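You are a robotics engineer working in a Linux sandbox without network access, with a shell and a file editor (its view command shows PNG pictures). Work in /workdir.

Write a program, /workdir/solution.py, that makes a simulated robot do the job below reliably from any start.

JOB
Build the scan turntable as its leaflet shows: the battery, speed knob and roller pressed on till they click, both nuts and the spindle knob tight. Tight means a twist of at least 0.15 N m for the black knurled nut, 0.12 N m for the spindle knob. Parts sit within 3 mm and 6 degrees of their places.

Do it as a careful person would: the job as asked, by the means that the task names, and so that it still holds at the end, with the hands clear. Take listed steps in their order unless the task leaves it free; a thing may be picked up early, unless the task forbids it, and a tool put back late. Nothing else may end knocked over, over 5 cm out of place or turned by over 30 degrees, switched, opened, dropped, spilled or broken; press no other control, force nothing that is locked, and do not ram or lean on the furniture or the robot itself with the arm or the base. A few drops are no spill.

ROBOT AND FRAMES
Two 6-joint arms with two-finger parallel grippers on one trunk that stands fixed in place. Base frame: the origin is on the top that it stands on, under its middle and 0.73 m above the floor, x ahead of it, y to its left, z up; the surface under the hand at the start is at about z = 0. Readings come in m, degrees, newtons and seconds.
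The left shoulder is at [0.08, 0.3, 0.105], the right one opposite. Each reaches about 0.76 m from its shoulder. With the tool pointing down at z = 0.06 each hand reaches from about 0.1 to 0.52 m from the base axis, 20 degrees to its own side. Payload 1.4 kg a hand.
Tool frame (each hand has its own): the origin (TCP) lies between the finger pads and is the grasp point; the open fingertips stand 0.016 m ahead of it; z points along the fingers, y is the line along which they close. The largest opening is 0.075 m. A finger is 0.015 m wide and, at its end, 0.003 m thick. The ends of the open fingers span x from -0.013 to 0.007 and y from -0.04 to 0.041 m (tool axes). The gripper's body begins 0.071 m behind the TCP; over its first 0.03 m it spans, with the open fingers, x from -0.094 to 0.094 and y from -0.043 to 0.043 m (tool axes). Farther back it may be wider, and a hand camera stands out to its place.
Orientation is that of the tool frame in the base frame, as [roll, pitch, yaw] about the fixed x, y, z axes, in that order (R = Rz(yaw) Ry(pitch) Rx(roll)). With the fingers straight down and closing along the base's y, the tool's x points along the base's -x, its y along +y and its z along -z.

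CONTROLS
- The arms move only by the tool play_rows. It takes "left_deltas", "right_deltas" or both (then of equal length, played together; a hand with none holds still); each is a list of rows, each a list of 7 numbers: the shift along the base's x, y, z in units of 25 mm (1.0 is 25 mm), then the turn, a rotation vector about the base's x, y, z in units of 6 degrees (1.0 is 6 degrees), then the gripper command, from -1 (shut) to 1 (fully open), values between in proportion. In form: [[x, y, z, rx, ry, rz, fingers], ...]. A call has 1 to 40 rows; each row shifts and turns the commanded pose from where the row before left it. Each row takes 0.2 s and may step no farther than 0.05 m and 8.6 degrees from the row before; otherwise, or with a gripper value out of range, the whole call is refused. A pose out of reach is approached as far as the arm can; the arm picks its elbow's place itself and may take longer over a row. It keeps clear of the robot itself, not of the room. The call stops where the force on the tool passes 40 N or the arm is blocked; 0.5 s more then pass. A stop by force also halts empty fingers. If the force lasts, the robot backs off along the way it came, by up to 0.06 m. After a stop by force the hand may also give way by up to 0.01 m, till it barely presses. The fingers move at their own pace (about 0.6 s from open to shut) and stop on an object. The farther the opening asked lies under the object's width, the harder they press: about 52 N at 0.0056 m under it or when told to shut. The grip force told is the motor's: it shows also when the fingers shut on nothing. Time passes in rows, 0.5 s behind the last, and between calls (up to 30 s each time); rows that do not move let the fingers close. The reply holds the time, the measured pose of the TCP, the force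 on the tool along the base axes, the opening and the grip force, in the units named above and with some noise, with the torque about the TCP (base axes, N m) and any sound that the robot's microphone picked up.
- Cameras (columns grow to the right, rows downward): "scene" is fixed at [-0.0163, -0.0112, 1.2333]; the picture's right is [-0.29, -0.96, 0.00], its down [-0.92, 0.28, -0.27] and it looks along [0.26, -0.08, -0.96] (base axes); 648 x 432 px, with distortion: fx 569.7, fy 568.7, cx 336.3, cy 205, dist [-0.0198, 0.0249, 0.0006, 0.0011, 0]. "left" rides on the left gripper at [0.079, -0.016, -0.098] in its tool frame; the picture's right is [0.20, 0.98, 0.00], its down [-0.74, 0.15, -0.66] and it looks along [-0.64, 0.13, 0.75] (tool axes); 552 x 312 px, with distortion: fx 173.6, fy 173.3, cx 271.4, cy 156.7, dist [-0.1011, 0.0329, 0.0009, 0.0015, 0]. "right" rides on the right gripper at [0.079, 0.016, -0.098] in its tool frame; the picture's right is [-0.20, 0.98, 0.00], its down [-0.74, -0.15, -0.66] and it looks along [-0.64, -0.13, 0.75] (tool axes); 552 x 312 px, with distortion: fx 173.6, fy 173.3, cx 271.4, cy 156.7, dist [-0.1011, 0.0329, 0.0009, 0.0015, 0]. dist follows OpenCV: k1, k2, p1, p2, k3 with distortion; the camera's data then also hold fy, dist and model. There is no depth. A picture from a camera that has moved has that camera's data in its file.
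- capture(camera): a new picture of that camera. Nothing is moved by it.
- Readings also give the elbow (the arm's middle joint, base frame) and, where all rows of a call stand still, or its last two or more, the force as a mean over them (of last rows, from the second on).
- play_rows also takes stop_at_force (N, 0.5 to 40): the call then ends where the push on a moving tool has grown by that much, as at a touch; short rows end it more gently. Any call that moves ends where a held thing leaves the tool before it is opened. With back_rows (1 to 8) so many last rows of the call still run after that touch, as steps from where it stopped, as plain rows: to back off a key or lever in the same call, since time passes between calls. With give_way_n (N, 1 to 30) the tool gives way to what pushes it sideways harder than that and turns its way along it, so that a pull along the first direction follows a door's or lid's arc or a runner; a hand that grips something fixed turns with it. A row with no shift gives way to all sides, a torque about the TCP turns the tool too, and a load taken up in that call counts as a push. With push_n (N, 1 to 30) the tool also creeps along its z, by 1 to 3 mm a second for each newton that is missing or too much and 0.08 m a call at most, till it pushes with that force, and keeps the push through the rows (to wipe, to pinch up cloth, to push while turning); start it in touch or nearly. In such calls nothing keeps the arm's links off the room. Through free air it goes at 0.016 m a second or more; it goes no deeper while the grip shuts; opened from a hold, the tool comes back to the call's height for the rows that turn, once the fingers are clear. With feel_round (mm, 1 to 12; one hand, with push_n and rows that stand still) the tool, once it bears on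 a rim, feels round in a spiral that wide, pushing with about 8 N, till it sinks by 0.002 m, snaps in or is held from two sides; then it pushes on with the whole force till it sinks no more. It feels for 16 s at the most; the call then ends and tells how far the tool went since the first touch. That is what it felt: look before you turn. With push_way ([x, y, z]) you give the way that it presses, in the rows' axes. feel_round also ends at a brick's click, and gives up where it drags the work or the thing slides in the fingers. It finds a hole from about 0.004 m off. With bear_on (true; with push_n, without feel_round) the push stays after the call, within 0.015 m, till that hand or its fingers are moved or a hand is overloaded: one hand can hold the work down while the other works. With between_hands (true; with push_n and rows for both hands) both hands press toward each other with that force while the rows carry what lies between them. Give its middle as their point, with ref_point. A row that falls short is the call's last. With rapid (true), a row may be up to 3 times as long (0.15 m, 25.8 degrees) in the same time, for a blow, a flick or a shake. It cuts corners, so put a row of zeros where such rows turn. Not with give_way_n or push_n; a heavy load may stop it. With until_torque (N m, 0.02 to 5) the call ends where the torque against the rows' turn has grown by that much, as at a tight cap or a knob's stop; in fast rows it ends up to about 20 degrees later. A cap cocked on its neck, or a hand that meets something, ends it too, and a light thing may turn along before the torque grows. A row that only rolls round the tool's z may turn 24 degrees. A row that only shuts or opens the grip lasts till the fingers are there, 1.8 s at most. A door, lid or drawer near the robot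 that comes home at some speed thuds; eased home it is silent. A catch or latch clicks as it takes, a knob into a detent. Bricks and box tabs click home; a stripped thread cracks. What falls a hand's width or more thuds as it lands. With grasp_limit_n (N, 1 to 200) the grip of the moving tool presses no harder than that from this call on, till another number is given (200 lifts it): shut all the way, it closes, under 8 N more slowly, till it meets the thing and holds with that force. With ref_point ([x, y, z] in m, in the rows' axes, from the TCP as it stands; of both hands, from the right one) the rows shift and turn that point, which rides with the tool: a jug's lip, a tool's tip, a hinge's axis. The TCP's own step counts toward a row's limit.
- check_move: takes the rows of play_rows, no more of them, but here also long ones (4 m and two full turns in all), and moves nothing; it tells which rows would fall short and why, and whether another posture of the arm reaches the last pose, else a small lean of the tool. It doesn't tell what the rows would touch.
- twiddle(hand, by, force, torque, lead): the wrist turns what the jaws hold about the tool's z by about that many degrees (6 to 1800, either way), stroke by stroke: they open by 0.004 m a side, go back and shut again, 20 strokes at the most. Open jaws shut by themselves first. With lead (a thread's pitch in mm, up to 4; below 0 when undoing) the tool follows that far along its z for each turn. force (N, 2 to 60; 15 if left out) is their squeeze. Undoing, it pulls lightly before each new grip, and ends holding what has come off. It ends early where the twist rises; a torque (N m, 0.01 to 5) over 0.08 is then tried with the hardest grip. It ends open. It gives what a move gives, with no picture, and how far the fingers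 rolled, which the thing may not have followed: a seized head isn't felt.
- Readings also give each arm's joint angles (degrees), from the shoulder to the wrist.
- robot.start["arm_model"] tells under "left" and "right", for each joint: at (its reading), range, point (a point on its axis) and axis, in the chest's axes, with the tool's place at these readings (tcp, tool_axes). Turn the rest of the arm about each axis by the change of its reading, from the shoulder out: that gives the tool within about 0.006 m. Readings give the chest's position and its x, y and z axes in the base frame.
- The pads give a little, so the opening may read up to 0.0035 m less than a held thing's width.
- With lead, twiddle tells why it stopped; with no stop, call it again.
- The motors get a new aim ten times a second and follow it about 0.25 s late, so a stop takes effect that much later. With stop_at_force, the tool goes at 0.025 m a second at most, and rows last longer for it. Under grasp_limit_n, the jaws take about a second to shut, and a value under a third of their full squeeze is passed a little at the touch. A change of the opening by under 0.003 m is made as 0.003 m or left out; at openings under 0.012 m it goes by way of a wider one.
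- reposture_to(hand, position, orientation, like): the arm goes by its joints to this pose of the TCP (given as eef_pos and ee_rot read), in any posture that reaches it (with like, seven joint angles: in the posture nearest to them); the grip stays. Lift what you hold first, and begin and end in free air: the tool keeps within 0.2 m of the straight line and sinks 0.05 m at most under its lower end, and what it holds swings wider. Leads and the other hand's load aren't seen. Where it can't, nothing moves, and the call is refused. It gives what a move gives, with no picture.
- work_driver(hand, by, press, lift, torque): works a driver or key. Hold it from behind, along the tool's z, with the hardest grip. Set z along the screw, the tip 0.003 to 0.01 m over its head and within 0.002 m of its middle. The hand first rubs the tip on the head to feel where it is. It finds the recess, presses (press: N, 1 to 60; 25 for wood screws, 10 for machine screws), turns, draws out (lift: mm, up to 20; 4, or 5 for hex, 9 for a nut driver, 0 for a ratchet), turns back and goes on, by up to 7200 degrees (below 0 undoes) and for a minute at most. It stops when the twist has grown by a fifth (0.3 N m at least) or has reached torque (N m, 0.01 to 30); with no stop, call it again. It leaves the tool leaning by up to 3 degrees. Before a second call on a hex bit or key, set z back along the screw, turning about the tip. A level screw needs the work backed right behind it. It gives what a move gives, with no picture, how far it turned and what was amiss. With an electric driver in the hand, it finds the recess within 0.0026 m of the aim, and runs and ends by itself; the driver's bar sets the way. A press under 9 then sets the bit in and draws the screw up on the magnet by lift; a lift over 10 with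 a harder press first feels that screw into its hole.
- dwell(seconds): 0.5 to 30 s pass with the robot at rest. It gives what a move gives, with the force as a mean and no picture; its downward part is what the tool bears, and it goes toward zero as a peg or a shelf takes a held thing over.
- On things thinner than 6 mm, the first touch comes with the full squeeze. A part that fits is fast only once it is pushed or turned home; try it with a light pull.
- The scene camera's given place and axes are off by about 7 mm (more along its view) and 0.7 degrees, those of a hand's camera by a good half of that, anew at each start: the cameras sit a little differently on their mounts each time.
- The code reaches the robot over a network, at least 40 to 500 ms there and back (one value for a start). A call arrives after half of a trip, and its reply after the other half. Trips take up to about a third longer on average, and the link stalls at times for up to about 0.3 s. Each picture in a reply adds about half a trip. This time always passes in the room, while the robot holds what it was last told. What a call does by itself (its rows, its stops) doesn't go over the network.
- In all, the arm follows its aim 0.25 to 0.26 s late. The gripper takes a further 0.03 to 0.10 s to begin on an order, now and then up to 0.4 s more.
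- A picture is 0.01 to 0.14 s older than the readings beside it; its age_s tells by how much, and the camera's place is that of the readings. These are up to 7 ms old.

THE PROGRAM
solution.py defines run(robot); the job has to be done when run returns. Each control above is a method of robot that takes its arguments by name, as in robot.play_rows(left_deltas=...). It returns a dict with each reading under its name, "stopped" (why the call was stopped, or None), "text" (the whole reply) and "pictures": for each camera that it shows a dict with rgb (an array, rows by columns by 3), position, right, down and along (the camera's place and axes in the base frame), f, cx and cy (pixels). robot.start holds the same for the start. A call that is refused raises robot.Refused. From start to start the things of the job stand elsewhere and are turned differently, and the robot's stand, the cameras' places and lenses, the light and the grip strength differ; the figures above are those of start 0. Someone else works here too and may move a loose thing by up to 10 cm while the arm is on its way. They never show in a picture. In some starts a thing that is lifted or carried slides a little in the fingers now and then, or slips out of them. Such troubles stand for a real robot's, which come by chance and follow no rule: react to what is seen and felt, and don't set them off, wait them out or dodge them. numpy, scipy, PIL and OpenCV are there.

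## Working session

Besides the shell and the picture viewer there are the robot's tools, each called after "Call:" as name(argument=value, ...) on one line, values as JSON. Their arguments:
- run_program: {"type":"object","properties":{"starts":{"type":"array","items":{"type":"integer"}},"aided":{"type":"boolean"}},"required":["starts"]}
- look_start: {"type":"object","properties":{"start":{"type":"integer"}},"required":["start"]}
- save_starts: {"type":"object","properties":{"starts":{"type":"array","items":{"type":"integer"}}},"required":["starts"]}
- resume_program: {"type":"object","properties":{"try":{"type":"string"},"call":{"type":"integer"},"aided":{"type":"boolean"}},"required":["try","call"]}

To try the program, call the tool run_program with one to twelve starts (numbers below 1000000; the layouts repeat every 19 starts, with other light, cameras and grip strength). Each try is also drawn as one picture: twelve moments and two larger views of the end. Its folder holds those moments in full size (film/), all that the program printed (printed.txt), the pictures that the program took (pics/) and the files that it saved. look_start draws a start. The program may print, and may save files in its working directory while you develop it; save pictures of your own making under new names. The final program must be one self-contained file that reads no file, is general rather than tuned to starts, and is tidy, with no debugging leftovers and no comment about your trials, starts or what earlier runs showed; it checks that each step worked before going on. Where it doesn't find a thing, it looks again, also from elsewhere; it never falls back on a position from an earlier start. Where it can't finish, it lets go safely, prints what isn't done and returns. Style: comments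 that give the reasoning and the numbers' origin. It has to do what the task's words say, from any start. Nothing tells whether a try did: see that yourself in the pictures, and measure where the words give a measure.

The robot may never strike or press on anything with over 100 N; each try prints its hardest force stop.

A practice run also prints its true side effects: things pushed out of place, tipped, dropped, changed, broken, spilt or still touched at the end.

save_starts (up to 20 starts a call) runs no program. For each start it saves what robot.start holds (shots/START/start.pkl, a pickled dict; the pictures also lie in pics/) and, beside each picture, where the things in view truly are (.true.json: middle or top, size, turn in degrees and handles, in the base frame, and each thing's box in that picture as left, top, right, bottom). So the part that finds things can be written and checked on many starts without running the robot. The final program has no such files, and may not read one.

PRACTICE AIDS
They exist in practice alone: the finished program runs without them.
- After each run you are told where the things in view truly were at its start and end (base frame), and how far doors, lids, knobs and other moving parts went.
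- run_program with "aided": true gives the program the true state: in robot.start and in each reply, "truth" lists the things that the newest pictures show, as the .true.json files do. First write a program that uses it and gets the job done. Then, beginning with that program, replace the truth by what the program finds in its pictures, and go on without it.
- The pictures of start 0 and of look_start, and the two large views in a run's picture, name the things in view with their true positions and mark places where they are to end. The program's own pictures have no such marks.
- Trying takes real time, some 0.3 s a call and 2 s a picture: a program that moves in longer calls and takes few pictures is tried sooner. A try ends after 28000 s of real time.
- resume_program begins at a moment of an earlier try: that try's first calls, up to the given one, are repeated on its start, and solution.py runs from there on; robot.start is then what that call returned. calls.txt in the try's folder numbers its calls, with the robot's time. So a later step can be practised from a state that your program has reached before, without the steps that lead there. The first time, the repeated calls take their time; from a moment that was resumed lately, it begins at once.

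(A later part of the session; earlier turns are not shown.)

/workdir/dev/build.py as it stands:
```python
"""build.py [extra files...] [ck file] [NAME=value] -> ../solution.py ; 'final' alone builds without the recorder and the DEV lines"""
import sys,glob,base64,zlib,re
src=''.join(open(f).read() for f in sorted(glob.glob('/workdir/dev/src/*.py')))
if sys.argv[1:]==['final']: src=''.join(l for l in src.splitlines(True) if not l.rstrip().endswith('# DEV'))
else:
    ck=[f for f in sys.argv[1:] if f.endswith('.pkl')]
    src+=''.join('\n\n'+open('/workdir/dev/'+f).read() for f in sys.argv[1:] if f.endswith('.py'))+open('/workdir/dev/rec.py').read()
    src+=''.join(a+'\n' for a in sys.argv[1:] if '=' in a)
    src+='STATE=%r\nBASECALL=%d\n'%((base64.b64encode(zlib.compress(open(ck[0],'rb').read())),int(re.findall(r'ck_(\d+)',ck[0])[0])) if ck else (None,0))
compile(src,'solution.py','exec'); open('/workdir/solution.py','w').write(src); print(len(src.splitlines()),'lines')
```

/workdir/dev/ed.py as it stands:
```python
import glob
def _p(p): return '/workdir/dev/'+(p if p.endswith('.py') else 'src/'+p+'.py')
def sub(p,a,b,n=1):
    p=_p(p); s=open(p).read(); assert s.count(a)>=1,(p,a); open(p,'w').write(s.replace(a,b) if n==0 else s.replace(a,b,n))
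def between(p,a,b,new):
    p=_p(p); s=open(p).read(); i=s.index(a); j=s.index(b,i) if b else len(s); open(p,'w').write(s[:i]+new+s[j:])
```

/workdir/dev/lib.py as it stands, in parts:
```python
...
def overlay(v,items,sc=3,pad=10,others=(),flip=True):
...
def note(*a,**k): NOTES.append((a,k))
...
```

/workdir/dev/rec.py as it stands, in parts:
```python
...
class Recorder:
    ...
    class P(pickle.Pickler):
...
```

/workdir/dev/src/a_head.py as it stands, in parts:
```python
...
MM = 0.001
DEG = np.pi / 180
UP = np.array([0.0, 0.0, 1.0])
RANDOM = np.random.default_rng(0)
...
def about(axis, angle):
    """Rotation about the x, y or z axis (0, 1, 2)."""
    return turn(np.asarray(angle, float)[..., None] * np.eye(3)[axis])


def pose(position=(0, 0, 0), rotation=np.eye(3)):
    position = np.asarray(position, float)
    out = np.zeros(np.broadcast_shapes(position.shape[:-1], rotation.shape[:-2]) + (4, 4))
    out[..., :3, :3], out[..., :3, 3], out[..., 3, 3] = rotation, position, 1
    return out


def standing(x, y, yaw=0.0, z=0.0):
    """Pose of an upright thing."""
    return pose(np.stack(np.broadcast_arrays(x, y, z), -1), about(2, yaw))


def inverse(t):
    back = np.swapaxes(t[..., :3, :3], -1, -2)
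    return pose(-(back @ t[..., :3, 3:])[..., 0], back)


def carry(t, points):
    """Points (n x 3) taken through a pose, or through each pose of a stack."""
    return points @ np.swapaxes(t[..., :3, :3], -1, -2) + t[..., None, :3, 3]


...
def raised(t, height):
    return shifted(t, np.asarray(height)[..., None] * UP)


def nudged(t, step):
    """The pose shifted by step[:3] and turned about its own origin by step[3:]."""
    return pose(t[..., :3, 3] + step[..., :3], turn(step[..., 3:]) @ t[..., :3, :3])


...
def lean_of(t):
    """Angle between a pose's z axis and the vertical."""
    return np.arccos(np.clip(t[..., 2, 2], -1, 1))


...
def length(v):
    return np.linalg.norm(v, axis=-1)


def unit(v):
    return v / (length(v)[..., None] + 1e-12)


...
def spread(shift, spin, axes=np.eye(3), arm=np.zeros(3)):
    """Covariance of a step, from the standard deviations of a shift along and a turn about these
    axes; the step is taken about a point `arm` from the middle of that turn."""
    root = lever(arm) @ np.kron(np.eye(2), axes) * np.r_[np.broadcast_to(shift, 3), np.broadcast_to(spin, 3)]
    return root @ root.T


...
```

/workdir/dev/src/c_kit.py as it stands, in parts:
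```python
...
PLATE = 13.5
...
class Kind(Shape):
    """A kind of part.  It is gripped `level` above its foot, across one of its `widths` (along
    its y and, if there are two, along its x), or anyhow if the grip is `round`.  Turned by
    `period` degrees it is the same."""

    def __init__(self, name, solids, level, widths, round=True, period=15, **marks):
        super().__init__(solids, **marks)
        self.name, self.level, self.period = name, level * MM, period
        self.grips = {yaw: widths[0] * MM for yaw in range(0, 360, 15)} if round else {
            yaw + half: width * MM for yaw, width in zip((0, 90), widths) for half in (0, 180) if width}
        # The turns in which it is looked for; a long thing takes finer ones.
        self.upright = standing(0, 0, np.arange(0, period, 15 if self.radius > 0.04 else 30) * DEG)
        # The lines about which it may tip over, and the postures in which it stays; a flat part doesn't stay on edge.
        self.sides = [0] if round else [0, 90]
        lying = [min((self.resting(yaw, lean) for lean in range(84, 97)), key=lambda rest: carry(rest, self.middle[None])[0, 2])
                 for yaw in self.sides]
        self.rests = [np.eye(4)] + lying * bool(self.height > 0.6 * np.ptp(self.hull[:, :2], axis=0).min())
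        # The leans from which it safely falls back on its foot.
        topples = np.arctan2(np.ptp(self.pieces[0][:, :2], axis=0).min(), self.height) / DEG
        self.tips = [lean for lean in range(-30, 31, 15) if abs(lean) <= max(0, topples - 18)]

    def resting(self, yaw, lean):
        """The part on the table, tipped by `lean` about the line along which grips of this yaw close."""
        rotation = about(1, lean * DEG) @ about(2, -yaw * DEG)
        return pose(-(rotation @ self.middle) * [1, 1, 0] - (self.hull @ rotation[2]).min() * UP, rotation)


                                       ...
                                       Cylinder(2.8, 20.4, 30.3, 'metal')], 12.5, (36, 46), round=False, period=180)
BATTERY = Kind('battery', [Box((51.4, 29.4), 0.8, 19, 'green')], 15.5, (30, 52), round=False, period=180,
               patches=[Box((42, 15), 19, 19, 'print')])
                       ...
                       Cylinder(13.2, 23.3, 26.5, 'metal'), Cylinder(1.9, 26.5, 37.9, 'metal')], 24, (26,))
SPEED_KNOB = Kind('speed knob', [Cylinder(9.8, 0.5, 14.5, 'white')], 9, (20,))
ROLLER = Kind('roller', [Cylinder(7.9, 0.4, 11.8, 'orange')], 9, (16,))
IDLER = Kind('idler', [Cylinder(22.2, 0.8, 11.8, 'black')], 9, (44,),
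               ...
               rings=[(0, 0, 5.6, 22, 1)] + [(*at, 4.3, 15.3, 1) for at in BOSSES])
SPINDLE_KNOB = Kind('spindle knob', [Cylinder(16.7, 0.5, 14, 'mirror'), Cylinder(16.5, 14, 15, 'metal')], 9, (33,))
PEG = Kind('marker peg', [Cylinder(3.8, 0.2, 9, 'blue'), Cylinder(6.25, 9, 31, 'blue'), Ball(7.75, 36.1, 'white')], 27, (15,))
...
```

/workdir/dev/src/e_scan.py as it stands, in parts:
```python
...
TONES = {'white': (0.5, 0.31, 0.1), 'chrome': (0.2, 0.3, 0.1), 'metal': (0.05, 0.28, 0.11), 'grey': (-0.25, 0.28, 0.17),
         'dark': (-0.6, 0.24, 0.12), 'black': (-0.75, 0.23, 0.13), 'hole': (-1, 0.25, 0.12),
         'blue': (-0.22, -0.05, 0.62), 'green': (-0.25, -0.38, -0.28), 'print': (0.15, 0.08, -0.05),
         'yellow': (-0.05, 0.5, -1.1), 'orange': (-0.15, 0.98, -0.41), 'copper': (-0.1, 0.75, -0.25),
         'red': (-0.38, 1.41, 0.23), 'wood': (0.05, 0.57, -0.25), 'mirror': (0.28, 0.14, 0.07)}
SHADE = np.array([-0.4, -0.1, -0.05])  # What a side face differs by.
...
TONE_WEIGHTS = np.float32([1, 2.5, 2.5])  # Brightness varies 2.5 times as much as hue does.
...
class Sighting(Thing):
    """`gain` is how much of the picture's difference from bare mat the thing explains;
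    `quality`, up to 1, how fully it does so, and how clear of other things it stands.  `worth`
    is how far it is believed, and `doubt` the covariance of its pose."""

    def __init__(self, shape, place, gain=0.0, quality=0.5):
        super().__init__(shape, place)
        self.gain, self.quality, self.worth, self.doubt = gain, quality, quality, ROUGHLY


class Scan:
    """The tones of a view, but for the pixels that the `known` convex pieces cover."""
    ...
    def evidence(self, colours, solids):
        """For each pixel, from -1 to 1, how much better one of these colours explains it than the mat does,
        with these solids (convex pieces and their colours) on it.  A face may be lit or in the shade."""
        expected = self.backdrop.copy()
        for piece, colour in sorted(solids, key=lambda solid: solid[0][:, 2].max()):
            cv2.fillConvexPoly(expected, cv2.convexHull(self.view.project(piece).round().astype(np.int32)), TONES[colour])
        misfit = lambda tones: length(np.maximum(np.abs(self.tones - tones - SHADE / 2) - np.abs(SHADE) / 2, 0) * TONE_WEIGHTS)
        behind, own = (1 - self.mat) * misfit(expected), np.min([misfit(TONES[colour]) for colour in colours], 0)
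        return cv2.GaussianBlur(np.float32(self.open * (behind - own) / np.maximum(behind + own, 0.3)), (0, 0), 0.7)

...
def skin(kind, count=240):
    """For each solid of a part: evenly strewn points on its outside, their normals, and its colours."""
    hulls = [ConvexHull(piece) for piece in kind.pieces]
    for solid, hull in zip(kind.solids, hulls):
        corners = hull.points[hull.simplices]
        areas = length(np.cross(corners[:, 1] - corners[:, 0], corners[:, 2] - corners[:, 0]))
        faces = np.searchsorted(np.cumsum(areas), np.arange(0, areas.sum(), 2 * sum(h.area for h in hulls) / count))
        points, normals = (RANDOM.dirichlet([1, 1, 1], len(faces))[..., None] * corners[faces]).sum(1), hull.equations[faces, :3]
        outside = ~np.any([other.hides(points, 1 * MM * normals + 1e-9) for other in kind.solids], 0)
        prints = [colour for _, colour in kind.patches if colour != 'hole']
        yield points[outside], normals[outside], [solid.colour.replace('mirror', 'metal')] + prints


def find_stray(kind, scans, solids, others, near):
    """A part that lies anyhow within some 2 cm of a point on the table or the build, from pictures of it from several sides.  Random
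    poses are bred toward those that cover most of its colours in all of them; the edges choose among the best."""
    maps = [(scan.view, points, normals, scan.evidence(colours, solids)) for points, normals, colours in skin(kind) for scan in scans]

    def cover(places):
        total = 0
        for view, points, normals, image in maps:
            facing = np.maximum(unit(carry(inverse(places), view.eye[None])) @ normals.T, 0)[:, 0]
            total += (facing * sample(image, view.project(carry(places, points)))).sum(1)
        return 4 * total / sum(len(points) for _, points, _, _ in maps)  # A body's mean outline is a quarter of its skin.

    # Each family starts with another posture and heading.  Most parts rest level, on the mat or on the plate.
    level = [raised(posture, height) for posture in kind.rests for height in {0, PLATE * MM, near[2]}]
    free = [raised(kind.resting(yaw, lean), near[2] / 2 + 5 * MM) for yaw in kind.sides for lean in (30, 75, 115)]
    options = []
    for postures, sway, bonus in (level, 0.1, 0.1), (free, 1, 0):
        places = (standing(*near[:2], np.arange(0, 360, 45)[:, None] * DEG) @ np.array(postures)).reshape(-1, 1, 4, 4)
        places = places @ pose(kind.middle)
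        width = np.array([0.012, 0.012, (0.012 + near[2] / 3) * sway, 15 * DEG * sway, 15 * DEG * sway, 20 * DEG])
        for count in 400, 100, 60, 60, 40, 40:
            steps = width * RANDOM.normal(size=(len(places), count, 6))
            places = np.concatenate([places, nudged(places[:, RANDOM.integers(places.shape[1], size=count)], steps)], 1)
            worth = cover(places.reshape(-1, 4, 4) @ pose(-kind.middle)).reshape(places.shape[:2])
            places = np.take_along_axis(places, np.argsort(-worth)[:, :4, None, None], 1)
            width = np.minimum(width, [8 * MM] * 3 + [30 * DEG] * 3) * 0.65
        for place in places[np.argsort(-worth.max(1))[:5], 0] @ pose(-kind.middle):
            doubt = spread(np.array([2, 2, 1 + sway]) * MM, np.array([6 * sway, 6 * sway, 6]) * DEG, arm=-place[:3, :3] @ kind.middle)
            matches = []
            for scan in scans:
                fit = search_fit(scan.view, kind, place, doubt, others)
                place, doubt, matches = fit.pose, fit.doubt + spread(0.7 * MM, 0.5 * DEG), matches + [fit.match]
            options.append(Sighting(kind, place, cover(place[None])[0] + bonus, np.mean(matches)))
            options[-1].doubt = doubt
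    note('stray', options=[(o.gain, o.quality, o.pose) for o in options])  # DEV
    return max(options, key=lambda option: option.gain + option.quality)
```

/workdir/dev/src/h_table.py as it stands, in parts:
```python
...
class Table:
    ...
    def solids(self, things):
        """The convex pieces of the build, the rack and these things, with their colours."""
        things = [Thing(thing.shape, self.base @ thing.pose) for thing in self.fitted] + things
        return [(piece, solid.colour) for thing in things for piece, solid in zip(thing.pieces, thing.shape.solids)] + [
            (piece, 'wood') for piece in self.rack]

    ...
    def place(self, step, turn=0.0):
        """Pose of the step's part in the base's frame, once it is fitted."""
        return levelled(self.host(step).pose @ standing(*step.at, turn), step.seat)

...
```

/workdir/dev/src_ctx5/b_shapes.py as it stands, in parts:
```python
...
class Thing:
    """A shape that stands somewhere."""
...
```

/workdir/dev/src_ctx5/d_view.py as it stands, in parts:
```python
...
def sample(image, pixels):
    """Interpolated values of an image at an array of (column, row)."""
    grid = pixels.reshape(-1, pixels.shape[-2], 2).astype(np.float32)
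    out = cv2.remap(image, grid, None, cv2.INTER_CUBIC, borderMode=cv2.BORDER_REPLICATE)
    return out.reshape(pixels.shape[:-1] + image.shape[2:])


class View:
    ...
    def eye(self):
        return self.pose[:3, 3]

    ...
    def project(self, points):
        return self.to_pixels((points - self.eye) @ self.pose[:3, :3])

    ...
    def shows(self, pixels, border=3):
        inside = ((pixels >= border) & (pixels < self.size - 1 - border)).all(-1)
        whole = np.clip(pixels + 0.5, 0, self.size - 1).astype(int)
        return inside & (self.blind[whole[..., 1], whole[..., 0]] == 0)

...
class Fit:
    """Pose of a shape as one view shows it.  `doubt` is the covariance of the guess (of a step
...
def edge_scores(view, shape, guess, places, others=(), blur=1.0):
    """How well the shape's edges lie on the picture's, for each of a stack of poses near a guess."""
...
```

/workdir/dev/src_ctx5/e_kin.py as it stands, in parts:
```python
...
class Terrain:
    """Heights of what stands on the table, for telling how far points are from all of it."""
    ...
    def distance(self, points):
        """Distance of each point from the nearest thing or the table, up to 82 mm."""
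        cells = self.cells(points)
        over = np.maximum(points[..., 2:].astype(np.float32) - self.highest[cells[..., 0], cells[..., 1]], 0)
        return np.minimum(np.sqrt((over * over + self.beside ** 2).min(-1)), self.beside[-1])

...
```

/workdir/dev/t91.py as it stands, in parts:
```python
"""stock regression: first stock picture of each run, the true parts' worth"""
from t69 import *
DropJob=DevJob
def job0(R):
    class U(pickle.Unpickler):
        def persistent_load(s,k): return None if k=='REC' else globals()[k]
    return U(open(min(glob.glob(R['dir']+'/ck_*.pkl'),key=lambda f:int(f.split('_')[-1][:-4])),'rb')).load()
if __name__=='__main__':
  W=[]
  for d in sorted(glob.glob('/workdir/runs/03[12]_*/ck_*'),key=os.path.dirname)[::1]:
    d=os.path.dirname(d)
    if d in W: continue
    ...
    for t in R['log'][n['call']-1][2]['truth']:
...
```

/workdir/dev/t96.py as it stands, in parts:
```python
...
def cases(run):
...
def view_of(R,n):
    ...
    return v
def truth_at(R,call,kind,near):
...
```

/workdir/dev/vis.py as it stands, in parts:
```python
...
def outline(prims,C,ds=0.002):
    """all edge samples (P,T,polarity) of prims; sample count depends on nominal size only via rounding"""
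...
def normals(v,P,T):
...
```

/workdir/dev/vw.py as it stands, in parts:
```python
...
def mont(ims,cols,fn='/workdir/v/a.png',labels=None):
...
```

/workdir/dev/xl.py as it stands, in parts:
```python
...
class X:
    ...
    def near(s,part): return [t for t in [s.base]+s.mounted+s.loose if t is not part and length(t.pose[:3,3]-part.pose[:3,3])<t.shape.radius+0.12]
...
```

View /workdir/v/a.png

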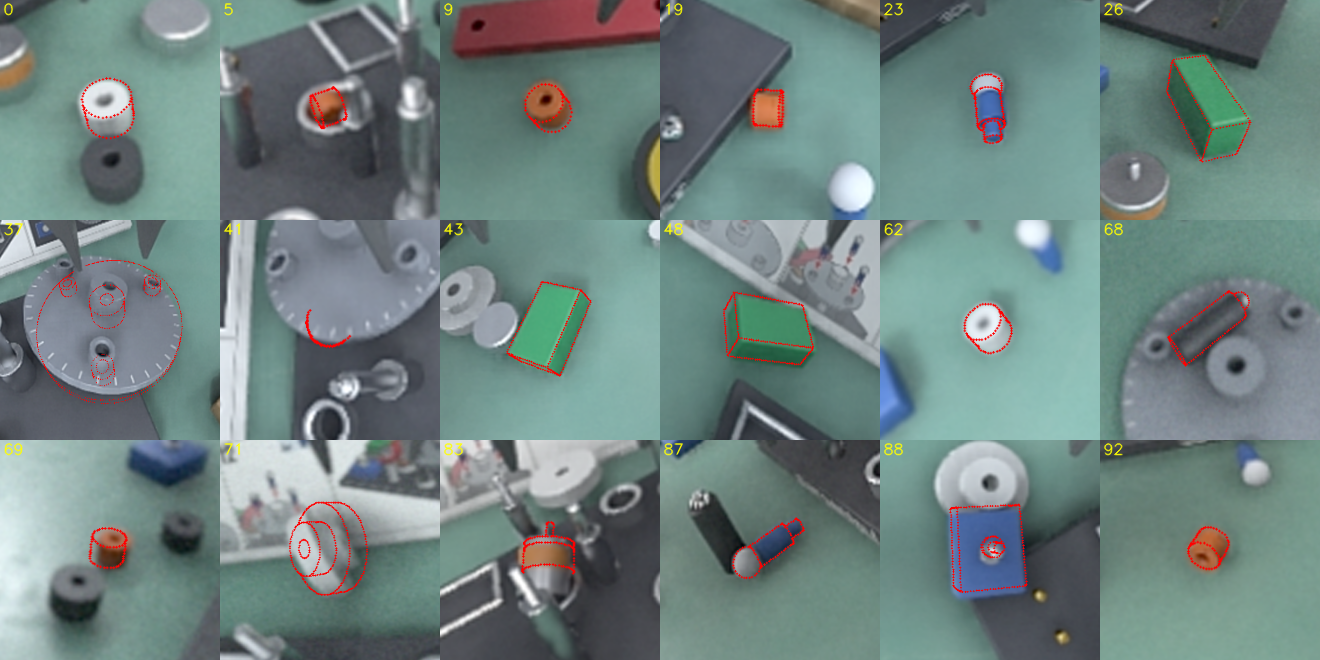

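```bash
cd /workdir/dev; cat > /tmp/e5.py <<'EOF'
from ed import *
sub('c_kit',"self.sides = [0] if round else [0, 90]","self.sides = range(0, period, 30 if round else 90)")
sub('c_kit','''    `period` degrees it is the same."""

    def __init__(self, name, solids, level, widths, round=True, period=15, **marks):
        super().__init__(solids, **marks)
''','''    `period` degrees it is the same.  Some have the same outline upside down (`flip`), and only a bore
    or a print on the `marked` end (-1 for the foot, 1 for the top) tells the difference."""

    def __init__(self, name, solids, level, widths, round=True, period=15, marked=0, **marks):
        super().__init__(solids, **marks)
        self.marked, self.flip = marked, pose(2 * self.middle, about(1, np.pi))
''')
sub('c_kit',"(30, 52), round=False, period=180,","(30, 52), round=False, period=180, marked=1,")
sub('c_kit',"'white')], 9, (20,))","'white')], 9, (20,), marked=-1)")
sub('c_kit',"'orange')], 9, (16,))","'orange')], 9, (16,), marked=-1)")
sub('c_kit',"'metal')], 9, (33,))","'metal')], 9, (33,), marked=-1)")
sub('e_scan','''and `doubt` the covariance of its pose."""
''','''and `doubt` the covariance of its pose."""
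    upside_down = False  # Then `pose` is that of an upright part with the same outline.
''')
sub('e_scan','''        yield points[outside], normals[outside], [solid.colour.replace('mirror', 'metal')] + prints
''','''        if solid.colour != 'mirror':
            yield points[outside], normals[outside], [solid.colour] + prints


def is_reversed(kind, place, scans):
    """Whether these scans show a part's mark on the other end than it has in this pose.  Over the middle of
    a plain end the log brightness varies by under 0.03, over a marked one by over 0.07."""
    middle = 0.45 * np.ptp(kind.hull, axis=0) / 2 * RANDOM.permutation(np.argwhere(np.ones((9, 9, 1))) / 4 - [1, 1, 0])
    votes = 0.0
    for scan, end in itertools.product(scans, (-1, 1)):
        points = carry(place, middle + (1 + end) * kind.middle)
        pixels, facing = scan.view.project(points), end * unit(scan.view.eye - points[0]) @ place[:3, 2]
        if facing > 0.25 and scan.view.shows(pixels).all():
            note('end', end=end, facing=facing, std=sample(scan.tones[..., 0], pixels).std())  # DEV
            votes += end * kind.marked * facing ** 2 * np.clip(sample(scan.tones[..., 0], pixels).std() - 0.05, -0.03, 0.03)
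    return votes < 0
''')
sub('e_scan',"RANDOM.permutation(np.argwhere(np.ones((9, 9, 1))) / 4 - [1, 1, 0])","(np.argwhere(np.ones((9, 9, 1))) / 4 - [1, 1, 0])")
sub('e_scan',"for lean in (30, 75, 115)]","for lean in (18, 50, 80, 115)]")
EOF
PYTHONPATH=. python /tmp/e5.py; python build.py y1.py y3.py
cat > t97.py <<'EOF'
"""find_stray again on run 034's first three views"""
from t96 import *
import lib
sel=[int(a) for a in sys.argv[1:]]; T=[];Lb=[]; J={}; bad=0
for i,(R,N) in enumerate(cases('034')):
    if sel and i not in sel: continue
    g=lambda t:[n for n in N if n['tag']==t]; kind=KIND[N[0]['kind']]
    f=g('found')[0]; P=[p for p in g('peer') if p['call']<=f['call']]; lead=P[0]['lead']; tb=J.setdefault(R['dir'],job0(R)).table
    t=truth_at(R,P[0]['call'],kind,lead) or truth_at(R,P[-1]['call'],kind,lead)
    if t and length(np.array(t['centre'][:2])-lead[:2])>0.06: continue
    S=[Scan(view_of(R,p),tb.fixtures) for p in P]; known=[Thing(KIND[k],p) for k,p in f['known']]
    s=find_stray(kind,S,tb.solids(known),[tb.build]+known,lead); c=carry(s.pose,kind.middle[None])[0]; lean=np.degrees(lean_of(s.pose))
    E=[]; is_reversed.__globals__['note']=lambda tag,**k:E.append(k) if tag=='end' else 0
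    if kind.marked and is_reversed(kind,s.pose,S): lean=180-lean
    e=length(c-t['centre'])*1e3 if t else -1; tl=t['tilt'] if t else -1; b=t and (e>6 or abs(lean-tl)>12); bad+=bool(b)
    if b or sel or not t or (E and 30<lean<150):
        print(i,kind.name[-4:],'t%d>%.0f e%.0f g%.2f q%.2f'%(tl,lean,e,s.gain,s.quality),' '.join('%d:%.1f/%.0f'%(k['end'],k['facing'],100*k['std']) for k in E) if t else '',end=' | ',flush=True)
    if b or sel:
        for sc in S[:2]:
            im=overlay(sc.view,[(kind,s.pose)],3,60); T.append(cv2.resize(im,(260,260))); Lb.append(str(i))
print('bad',bad); mont(T[:20],5,labels=Lb[:20])
EOF
time python t97.py
```

```text
2623 lines
2 knob t-1>166 e-1 g2.11 q0.78  | 4 post t90>91 e9 g0.70 q0.85  | 5 ller t90>90 e3 g0.56 q0.69 1:0.4/32 | Traceback (most recent call last):
  File "/workdir/dev/t97.py", line 12, in <module>
    s=find_stray(kind,S,tb.solids(known),[tb.build]+known,lead); c=carry(s.pose,kind.middle[None])[0]; lean=np.degrees(lean_of(s.pose))
  File "/workdir/dev/src/e_scan.py", line 226, in find_stray
    worth = cover(places.reshape(-1, 4, 4) @ pose(-kind.middle)).reshape(places.shape[:2])
            ~~~~~^^^^^^^^^^^^^^^^^^^^^^^^^^^^^^^^^^^^^^^^^^^^^^^
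  File "/workdir/dev/src/e_scan.py", line 212, in cover
    total += (facing * sample(image, view.project(carry(places, points)))).sum(1)
                       ~~~~~~^^^^^^^^^^^^^^^^^^^^^^^^^^^^^^^^^^^^^^^^^^^^
  File "/workdir/dev/src/d_view.py", line 10, in sample
    out = cv2.remap(image, grid, None, cv2.INTER_CUBIC, borderMode=cv2.BORDER_REPLICATE)
cv2.error: OpenCV(4.12.0) /io/opencv/modules/imgproc/src/imgwarp.cpp:1713: error: (-215:Assertion failed) dst.cols < SHRT_MAX && dst.rows < SHRT_MAX && src.cols < SHRT_MAX && src.rows < SHRT_MAX in function 'remap'


real	0m34.185s
user	0m30.462s
sys	0m4.658s
```

View /workdir/v/a.png

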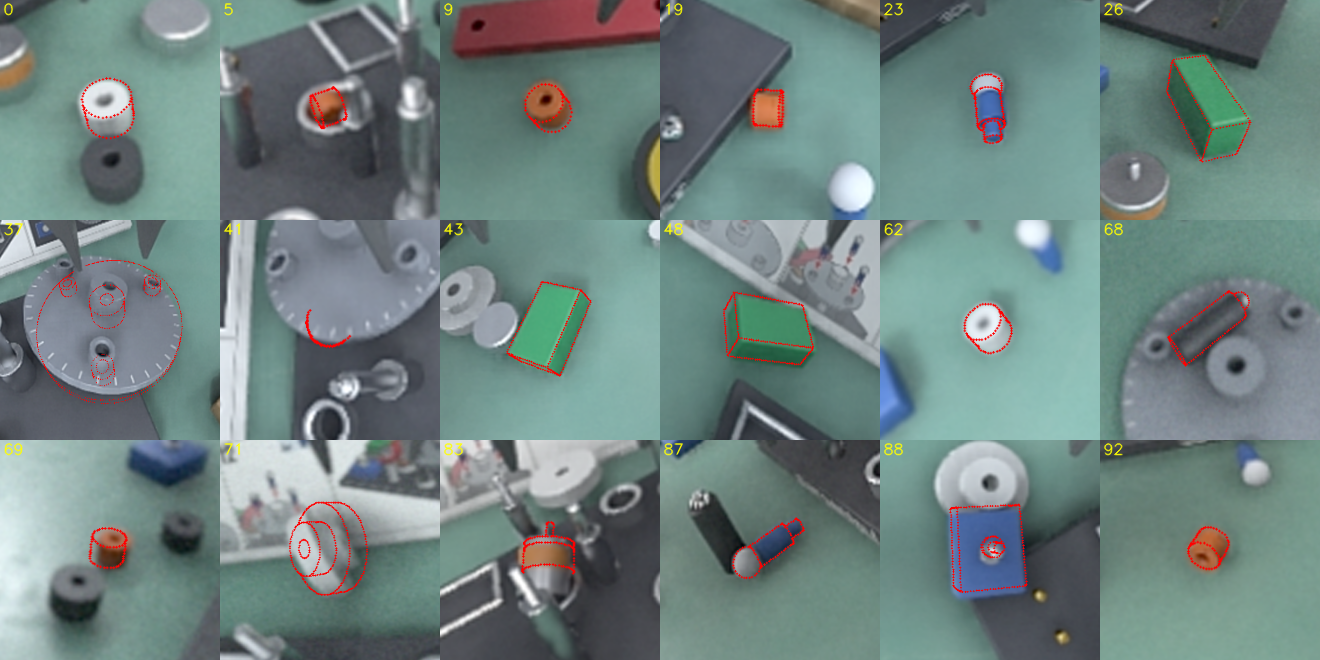

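```bash
cd /workdir/dev; cat > /tmp/e6.py <<'EOF'
from ed import *
sub('e_scan',"""        if solid.colour != 'mirror':
            yield points[outside]""","        yield points[outside]")
sub('e_scan',"scan.evidence(colours, solids)) for points, normals, colours in skin(kind) for scan in scans]","scan.evidence(colours, solids) * ('mirror' not in colours))\n            for points, normals, colours in skin(kind) for scan in scans]")
sub('e_scan',"worth = cover(places.reshape(-1, 4, 4) @ pose(-kind.middle)).reshape(places.shape[:2])","worth = np.array([cover(family @ pose(-kind.middle)) for family in places])")
EOF
PYTHONPATH=. python /tmp/e6.py; python build.py y1.py y3.py; time python t97.py
```

```text
2623 lines
2 knob t-1>166 e-1 g0.62 q0.78  | 4 post t90>91 e9 g0.70 q0.85  | 5 ller t90>90 e3 g0.56 q0.69 1:0.4/32 | 7 tter t13>3 e19 g0.70 q0.24  | 12 post t90>3 e71 g0.24 q0.90  | 16 nut t-1>2 e-1 g0.33 q0.97  | 18 post t90>89 e16 g0.16 q0.53  | 19 ller t90>89 e2 g0.75 q0.87 -1:0.6/4 | 20 knob t0>93 e1 g0.69 q0.72 1:0.8/7 | 22 knob t-1>2 e-1 g0.41 q1.00  | 25 nut t-1>91 e-1 g0.41 q0.91  | 26 tery t90>90 e2 g0.71 q0.92 1:0.3/5 -1:0.6/31 | 28 knob t-1>3 e-1 g0.58 q1.00  | 29 post t90>90 e6 g0.71 q0.86  | 34 nut t-1>2 e-1 g0.37 q0.90  | 37 tter t19>5 e15 g1.02 q0.22  | 38 knob t-1>3 e-1 g0.54 q0.99  | 39 knob t0>94 e2 g0.50 q0.61 -1:0.8/17 | 47 nut t-1>0 e-1 g0.63 q0.92  | 49 ller t0>106 e0 g0.53 q0.80 -1:0.6/23 1:0.7/12 | 52 knob t-1>47 e-1 g0.06 q1.00  | 54 drum t166>3 e5 g0.84 q0.39  | 55 nut t-1>4 e-1 g0.47 q0.31  | 58 knob t-1>176 e-1 g0.55 q0.94  | 65 knob t-1>35 e-1 g0.27 q1.00  | 67 nut t-1>1 e-1 g0.67 q0.90  | 71 drum t90>118 e3 g0.10 q0.56  | 77 drum t180>1 e8 g0.66 q0.59  | 78 nut t-1>4 e-1 g0.26 q0.54  | 81 knob t-1>2 e-1 g0.57 q0.99  | 83 otor t60>121 e2 g0.17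 q0.73  | 84 knob t-1>27 e-1 g0.60 q1.00  | 89 nut t-1>90 e-1 g0.32 q0.56  | 90 post t0>3 e38 g0.24 q0.89  | 92 ller t90>91 e2 g0.76 q0.94 1:0.6/35 -1:0.5/9 | bad 14
real	7m42.325s
user	7m34.486s
sys	0m3.128s
```

View /workdir/v/a.png

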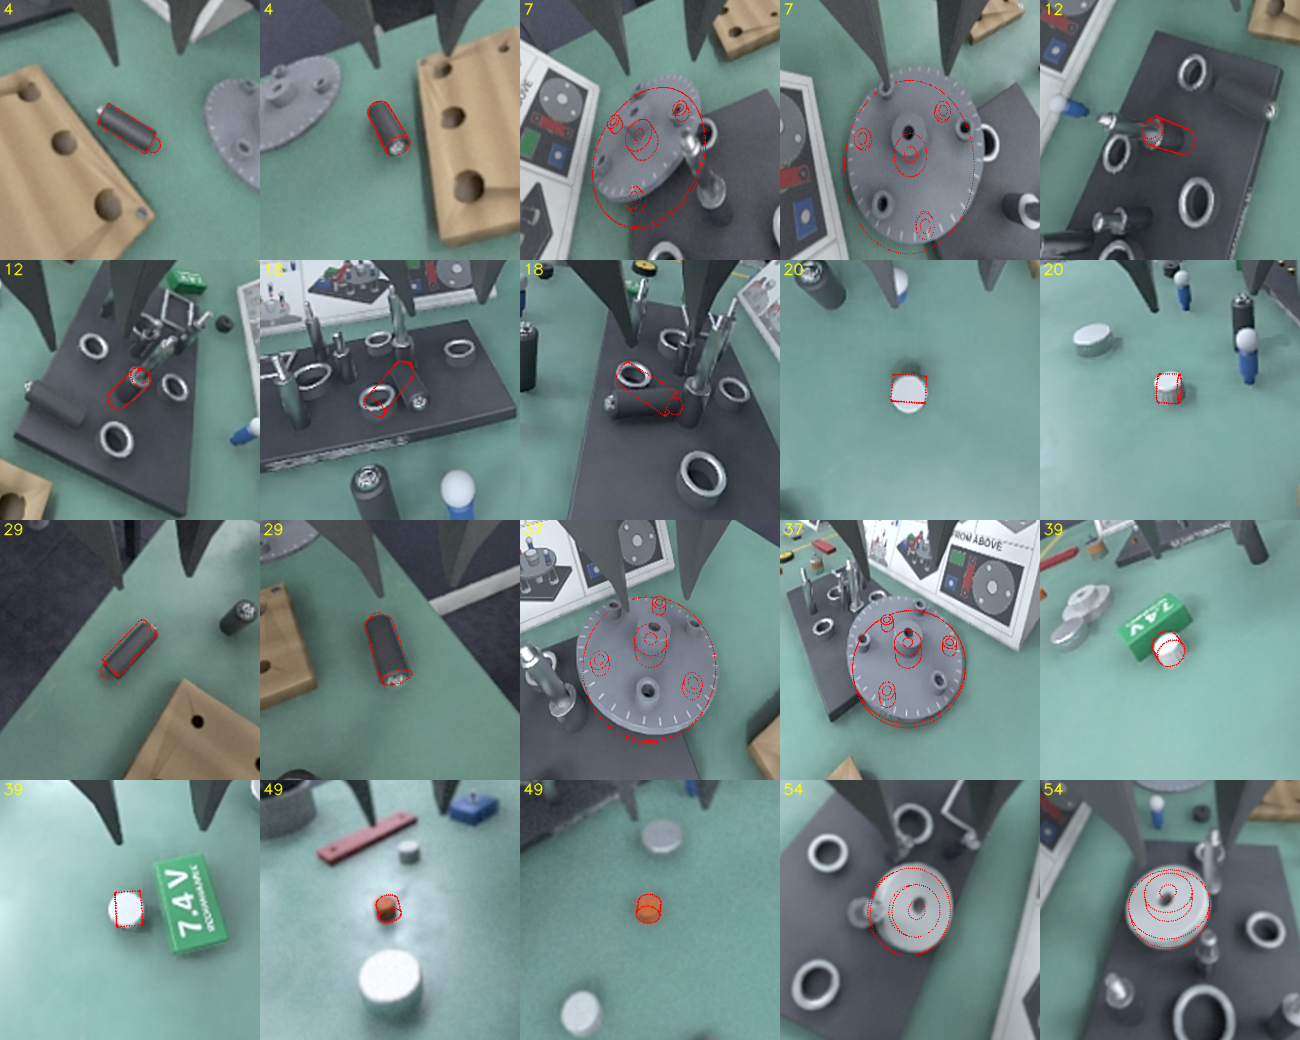

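```bash
cd /workdir/dev; cat > /tmp/e7.py <<'EOF'
from ed import *
between('e_scan',"def find_stray(","" ,'''def find_stray(kind, scans, solids, others, near):
    """A part that lies anyhow within some 2 cm of a point on the table or the build, from pictures of it
    from several sides.  Random poses are bred toward those that cover most of its colours in all of them
    and stay out of the known solids, and then also toward those whose edges fit."""
    parts, terrain = list(skin(kind)), Terrain([piece for piece, _ in solids])
    outside = np.vstack([points for points, _, _ in parts])
    maps = [(scan.view, points, normals, scan.evidence(colours, solids))
            for points, normals, colours in parts if 'mirror' not in colours for scan in scans]

    def cover(places):
        total = 0
        for view, points, normals, image in maps:
            facing = np.maximum(unit(carry(inverse(places), view.eye[None])) @ normals.T, 0)[:, 0]
            total += (facing * sample(image, view.project(carry(places, points)))).sum(1)
        sunk = terrain.distance(carry(places, outside[::3]) + 3 * MM * UP) == 0
        return 4 * total / len(outside) / len(scans) - sunk.mean(1)  # A body's mean outline is a quarter of its skin.

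    def breed(posture, sway):
        places = posture[None]
        width = np.array([0.012, 0.012, (0.012 + near[2] / 3) * sway, 15 * DEG * sway, 15 * DEG * sway, 20 * DEG])
        for count, blur in (400, 0), (100, 0), (60, 0), (100, 2), (100, 1.5), (60, 1.2), (60, 1):
            steps = width * RANDOM.normal(size=(count, 6))
            places = np.vstack([places, nudged(RANDOM.choice(places, count) @ pose(kind.middle), steps) @ pose(-kind.middle)])
            worth = cover(places)
            if blur:
                worth += 1.5 * np.mean([edge_scores(scan.view, kind, places[0], places, others, blur) for scan in scans], 0)
            places, width = places[np.argsort(-worth)[:4]], np.minimum(width, [8 * MM] * 3 + [30 * DEG] * 3) * 0.72
        return worth.max() - 0.1 * sway, places[0], sway

    # Each family starts with another posture and heading.  Most parts rest level, on the mat or on the plate.
    heights = {0, PLATE * MM, near[2]} if terrain.distance(near + 0.0) < 0.03 else {0}
    postures = [(raised(rest, height), 0.1) for rest in kind.rests for height in heights]
    postures += [(raised(kind.resting(yaw, lean), near[2] / 2 + 5 * MM), 1) for yaw in kind.sides for lean in (20, 60, 110)]
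    families = [breed(standing(*near[:2], heading * DEG) @ posture, sway) for posture, sway in postures for heading in range(0, 360, 45)]
    options = []
    for worth, place, sway in sorted(families, key=lambda family: -family[0])[:4]:
        doubt = spread(1.5 * MM, np.array([4 * sway, 4 * sway, 4]) * DEG, arm=-place[:3, :3] @ kind.middle)
        matches = []
        for scan in scans:
            fit = Fit(scan.view, kind, place, doubt, others)
            place, doubt, matches = fit.pose, fit.doubt + spread(0.7 * MM, 0.5 * DEG), matches + [fit.match]
        options.append((worth + np.mean(matches), Sighting(kind, place, cover(place[None])[0], np.mean(matches))))
        options[-1][1].doubt = doubt
    return max(options, key=lambda option: option[0])[1]
''')
sub('e_scan',"near + 0.0","near")
between('e_scan',"        expected = self.backdrop.copy()","        return cv2.GaussianBlur(np.float32(self.open * (behind",'''        expected = np.array([self.backdrop] * 2)
        for piece, colour in sorted(solids, key=lambda solid: solid[0][:, 2].max()):
            for image, look in zip(expected, (colour, colour.replace('metal', 'dark'))):  # Metal mirrors the plate.
                cv2.fillConvexPoly(image, cv2.convexHull(self.view.project(piece).round().astype(np.int32)), TONES[look])
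        misfit = lambda tones: length(np.maximum(np.abs(self.tones - tones - SHADE / 2) - np.abs(SHADE) / 2, 0) * TONE_WEIGHTS)
        behind, own = (1 - self.mat) * misfit(expected).min(0), np.min([misfit(TONES[colour]) for colour in colours], 0)
''')
sub('t97.py',"    if sel and i not in sel: continue","    if (sel and i not in sel) or i%2!=int(os.environ.get('H',i%2)): continue")
sub('t97.py',"mont(T[:20],5,labels=Lb[:20])","os.environ.get('H') or mont(T[:20],5,labels=Lb[:20])")
sub('t97.py',"or (E and 30<lean<150):","or (E and 30<lean<150) or s.gain<.2 or s.quality<.55:")
EOF
PYTHONPATH=. python /tmp/e7.py; python build.py y1.py y3.py; time python t97.py 4 7 12 18 20 29 37 39 49 90 83 52 65 84
```

```text
2631 lines
4 post t90>90 e4 g0.60 q0.85  | 7 tter t13>13 e2 g0.54 q0.81  | 12 post t90>91 e2 g-0.00 q0.58  | 18 post t90>90 e3 g-0.01 q0.78  | 20 knob t0>2 e2 g0.57 q0.97 1:1.0/1 1:0.6/1 1:0.6/1 | 29 post t90>91 e6 g0.37 q0.87  | 37 tter t19>163 e15 g0.80 q0.85  | 39 knob t0>2 e1 g0.38 q0.90 1:0.6/4 1:1.0/1 1:0.6/1 | 49 ller t0>2 e2 g0.56 q0.97 1:0.6/11 1:0.9/4 1:0.9/2 | 52 knob t-1>47 e-1 g0.07 q1.00  | 65 knob t-1>35 e-1 g0.25 q1.00  | 83 otor t60>87 e6 g0.12 q0.61  | 84 knob t-1>27 e-1 g0.56 q1.00  | 90 post t0>0 e1 g0.01 q0.86  | bad 2
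real	2m20.017s
user	2m18.972s
sys	0m0.218s
```

```bash
cd /workdir/dev; cat > /tmp/e8.py <<'EOF'
from ed import *
sub('e_scan',"return worth.max() - 0.1 * sway, places[0], sway","return worth.max() - 0.1 * sway - (lean_of(places[0]) > 135 * DEG), places[0], sway")
EOF
PYTHONPATH=. python /tmp/e8.py; python build.py y1.py y3.py; export OMP_NUM_THREADS=1; (H=0 python t97.py > /tmp/h0.txt 2>&1 &  H=1 python t97.py > /tmp/h1.txt 2>&1; wait); cat /tmp/h0.txt /tmp/h1.txt
```

```text
2631 lines
2 knob t-1>2 e-1 g0.59 q0.73  | 4 post t90>90 e9 g0.60 q0.85  | 12 post t90>92 e2 g0.00 q0.55  | 16 nut t-1>2 e-1 g0.25 q0.97  | 18 post t90>85 e5 g-0.01 q0.66  | 22 knob t-1>2 e-1 g0.31 q1.00  | 26 tery t90>90 e2 g0.63 q0.91 1:0.3/5 -1:0.6/31 | 28 knob t-1>1 e-1 g0.46 q1.00  | 34 nut t-1>1 e-1 g0.19 q0.91  | 38 knob t-1>2 e-1 g0.46 q0.99  | 40 ller t180>177 e3 g-0.10 q0.97 1:0.9/49 1:0.7/31 1:0.7/29 | 52 knob t-1>47 e-1 g0.10 q1.00  | 54 drum t166>13 e10 g0.69 q0.53  | 58 knob t-1>177 e-1 g0.43 q0.99  | 68 post t90>92 e2 g-0.01 q0.76  | 78 nut t-1>85 e-1 g-0.15 q0.59  | 84 knob t-1>27 e-1 g0.59 q1.00  | 90 post t0>0 e1 g-0.00 q0.85  | 92 ller t90>91 e2 g0.66 q0.94 -1:0.7/34 1:0.6/10 | bad 2
5 ller t90>150 e5 g0.30 q0.74 1:0.8/20 1:0.9/12 | 19 ller t90>176 e1 g0.63 q0.80 1:0.8/10 1:0.8/12 1:0.9/17 | 25 nut t-1>90 e-1 g0.35 q0.91  | 29 post t90>90 e6 g0.36 q0.87  | 47 nut t-1>1 e-1 g0.55 q0.90  | 55 nut t-1>2 e-1 g-0.07 q0.57  | 65 knob t-1>35 e-1 g0.25 q1.00  | 67 nut t-1>3 e-1 g0.57 q0.90  | 71 drum t90>115 e2 g0.03 q0.66  | 77 drum t180>0 e8 g0.57 q0.60  | 81 knob t-1>1 e-1 g0.49 q0.99  | 83 otor t60>88 e6 g0.00 q0.62  | 89 nut t-1>4 e-1 g0.21 q0.94  | bad 6
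```

```bash
cd /workdir/dev; cat > t98.py <<'EOF'
from t96 import *
T=[]
for i,(R,N) in enumerate(cases('034')):
    if i not in (4,29,42): continue
    g=lambda t:[n for n in N if n['tag']==t]; kind=KIND[N[0]['kind']]
    f=g('found')[0]; P=[p for p in g('peer') if p['call']<=f['call']]; V=[view_of(R,p) for p in P]
    A=f['pose']; B=A@pose([0,0,.0444],about(1,np.pi)); t=truth_at(R,P[0]['call'],kind,A[:3,3])
    for X in A,B:
        print(i,'e%.1f'%(1e3*length(carry(X,kind.middle[None])[0]-t['centre'])),[round(Fit(v,kind,X,spread(MM,DEG)).match,2) for v in V],[round(float(edge_scores(v,kind,X,X[None])[0]),2) for v in V])
    for v in V: T.append(cv2.resize(overlay(v,[(kind,A)],4,32),(300,300)))
mont(T[:6],6)
EOF
python t98.py
```

```text
4 e9.0 [np.float64(0.85), np.float64(0.91), np.float64(0.8)] [0.74, 0.7, 0.54]
4 e4.0 [np.float64(0.82), np.float64(0.92), np.float64(0.81)] [0.75, 0.68, 0.58]
29 e2.8 [np.float64(0.84), np.float64(0.93), np.float64(0.86)] [0.41, 0.75, 0.83]
29 e6.1 [np.float64(0.86), np.float64(0.91), np.float64(0.83)] [0.43, 0.79, 0.81]
42 e1.5 [np.float64(0.91), np.float64(0.83), np.float64(0.92)] [0.85, 0.79, 0.88]
42 e7.7 [np.float64(0.9), np.float64(0.8), np.float64(0.91)] [0.84, 0.78, 0.83]
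```

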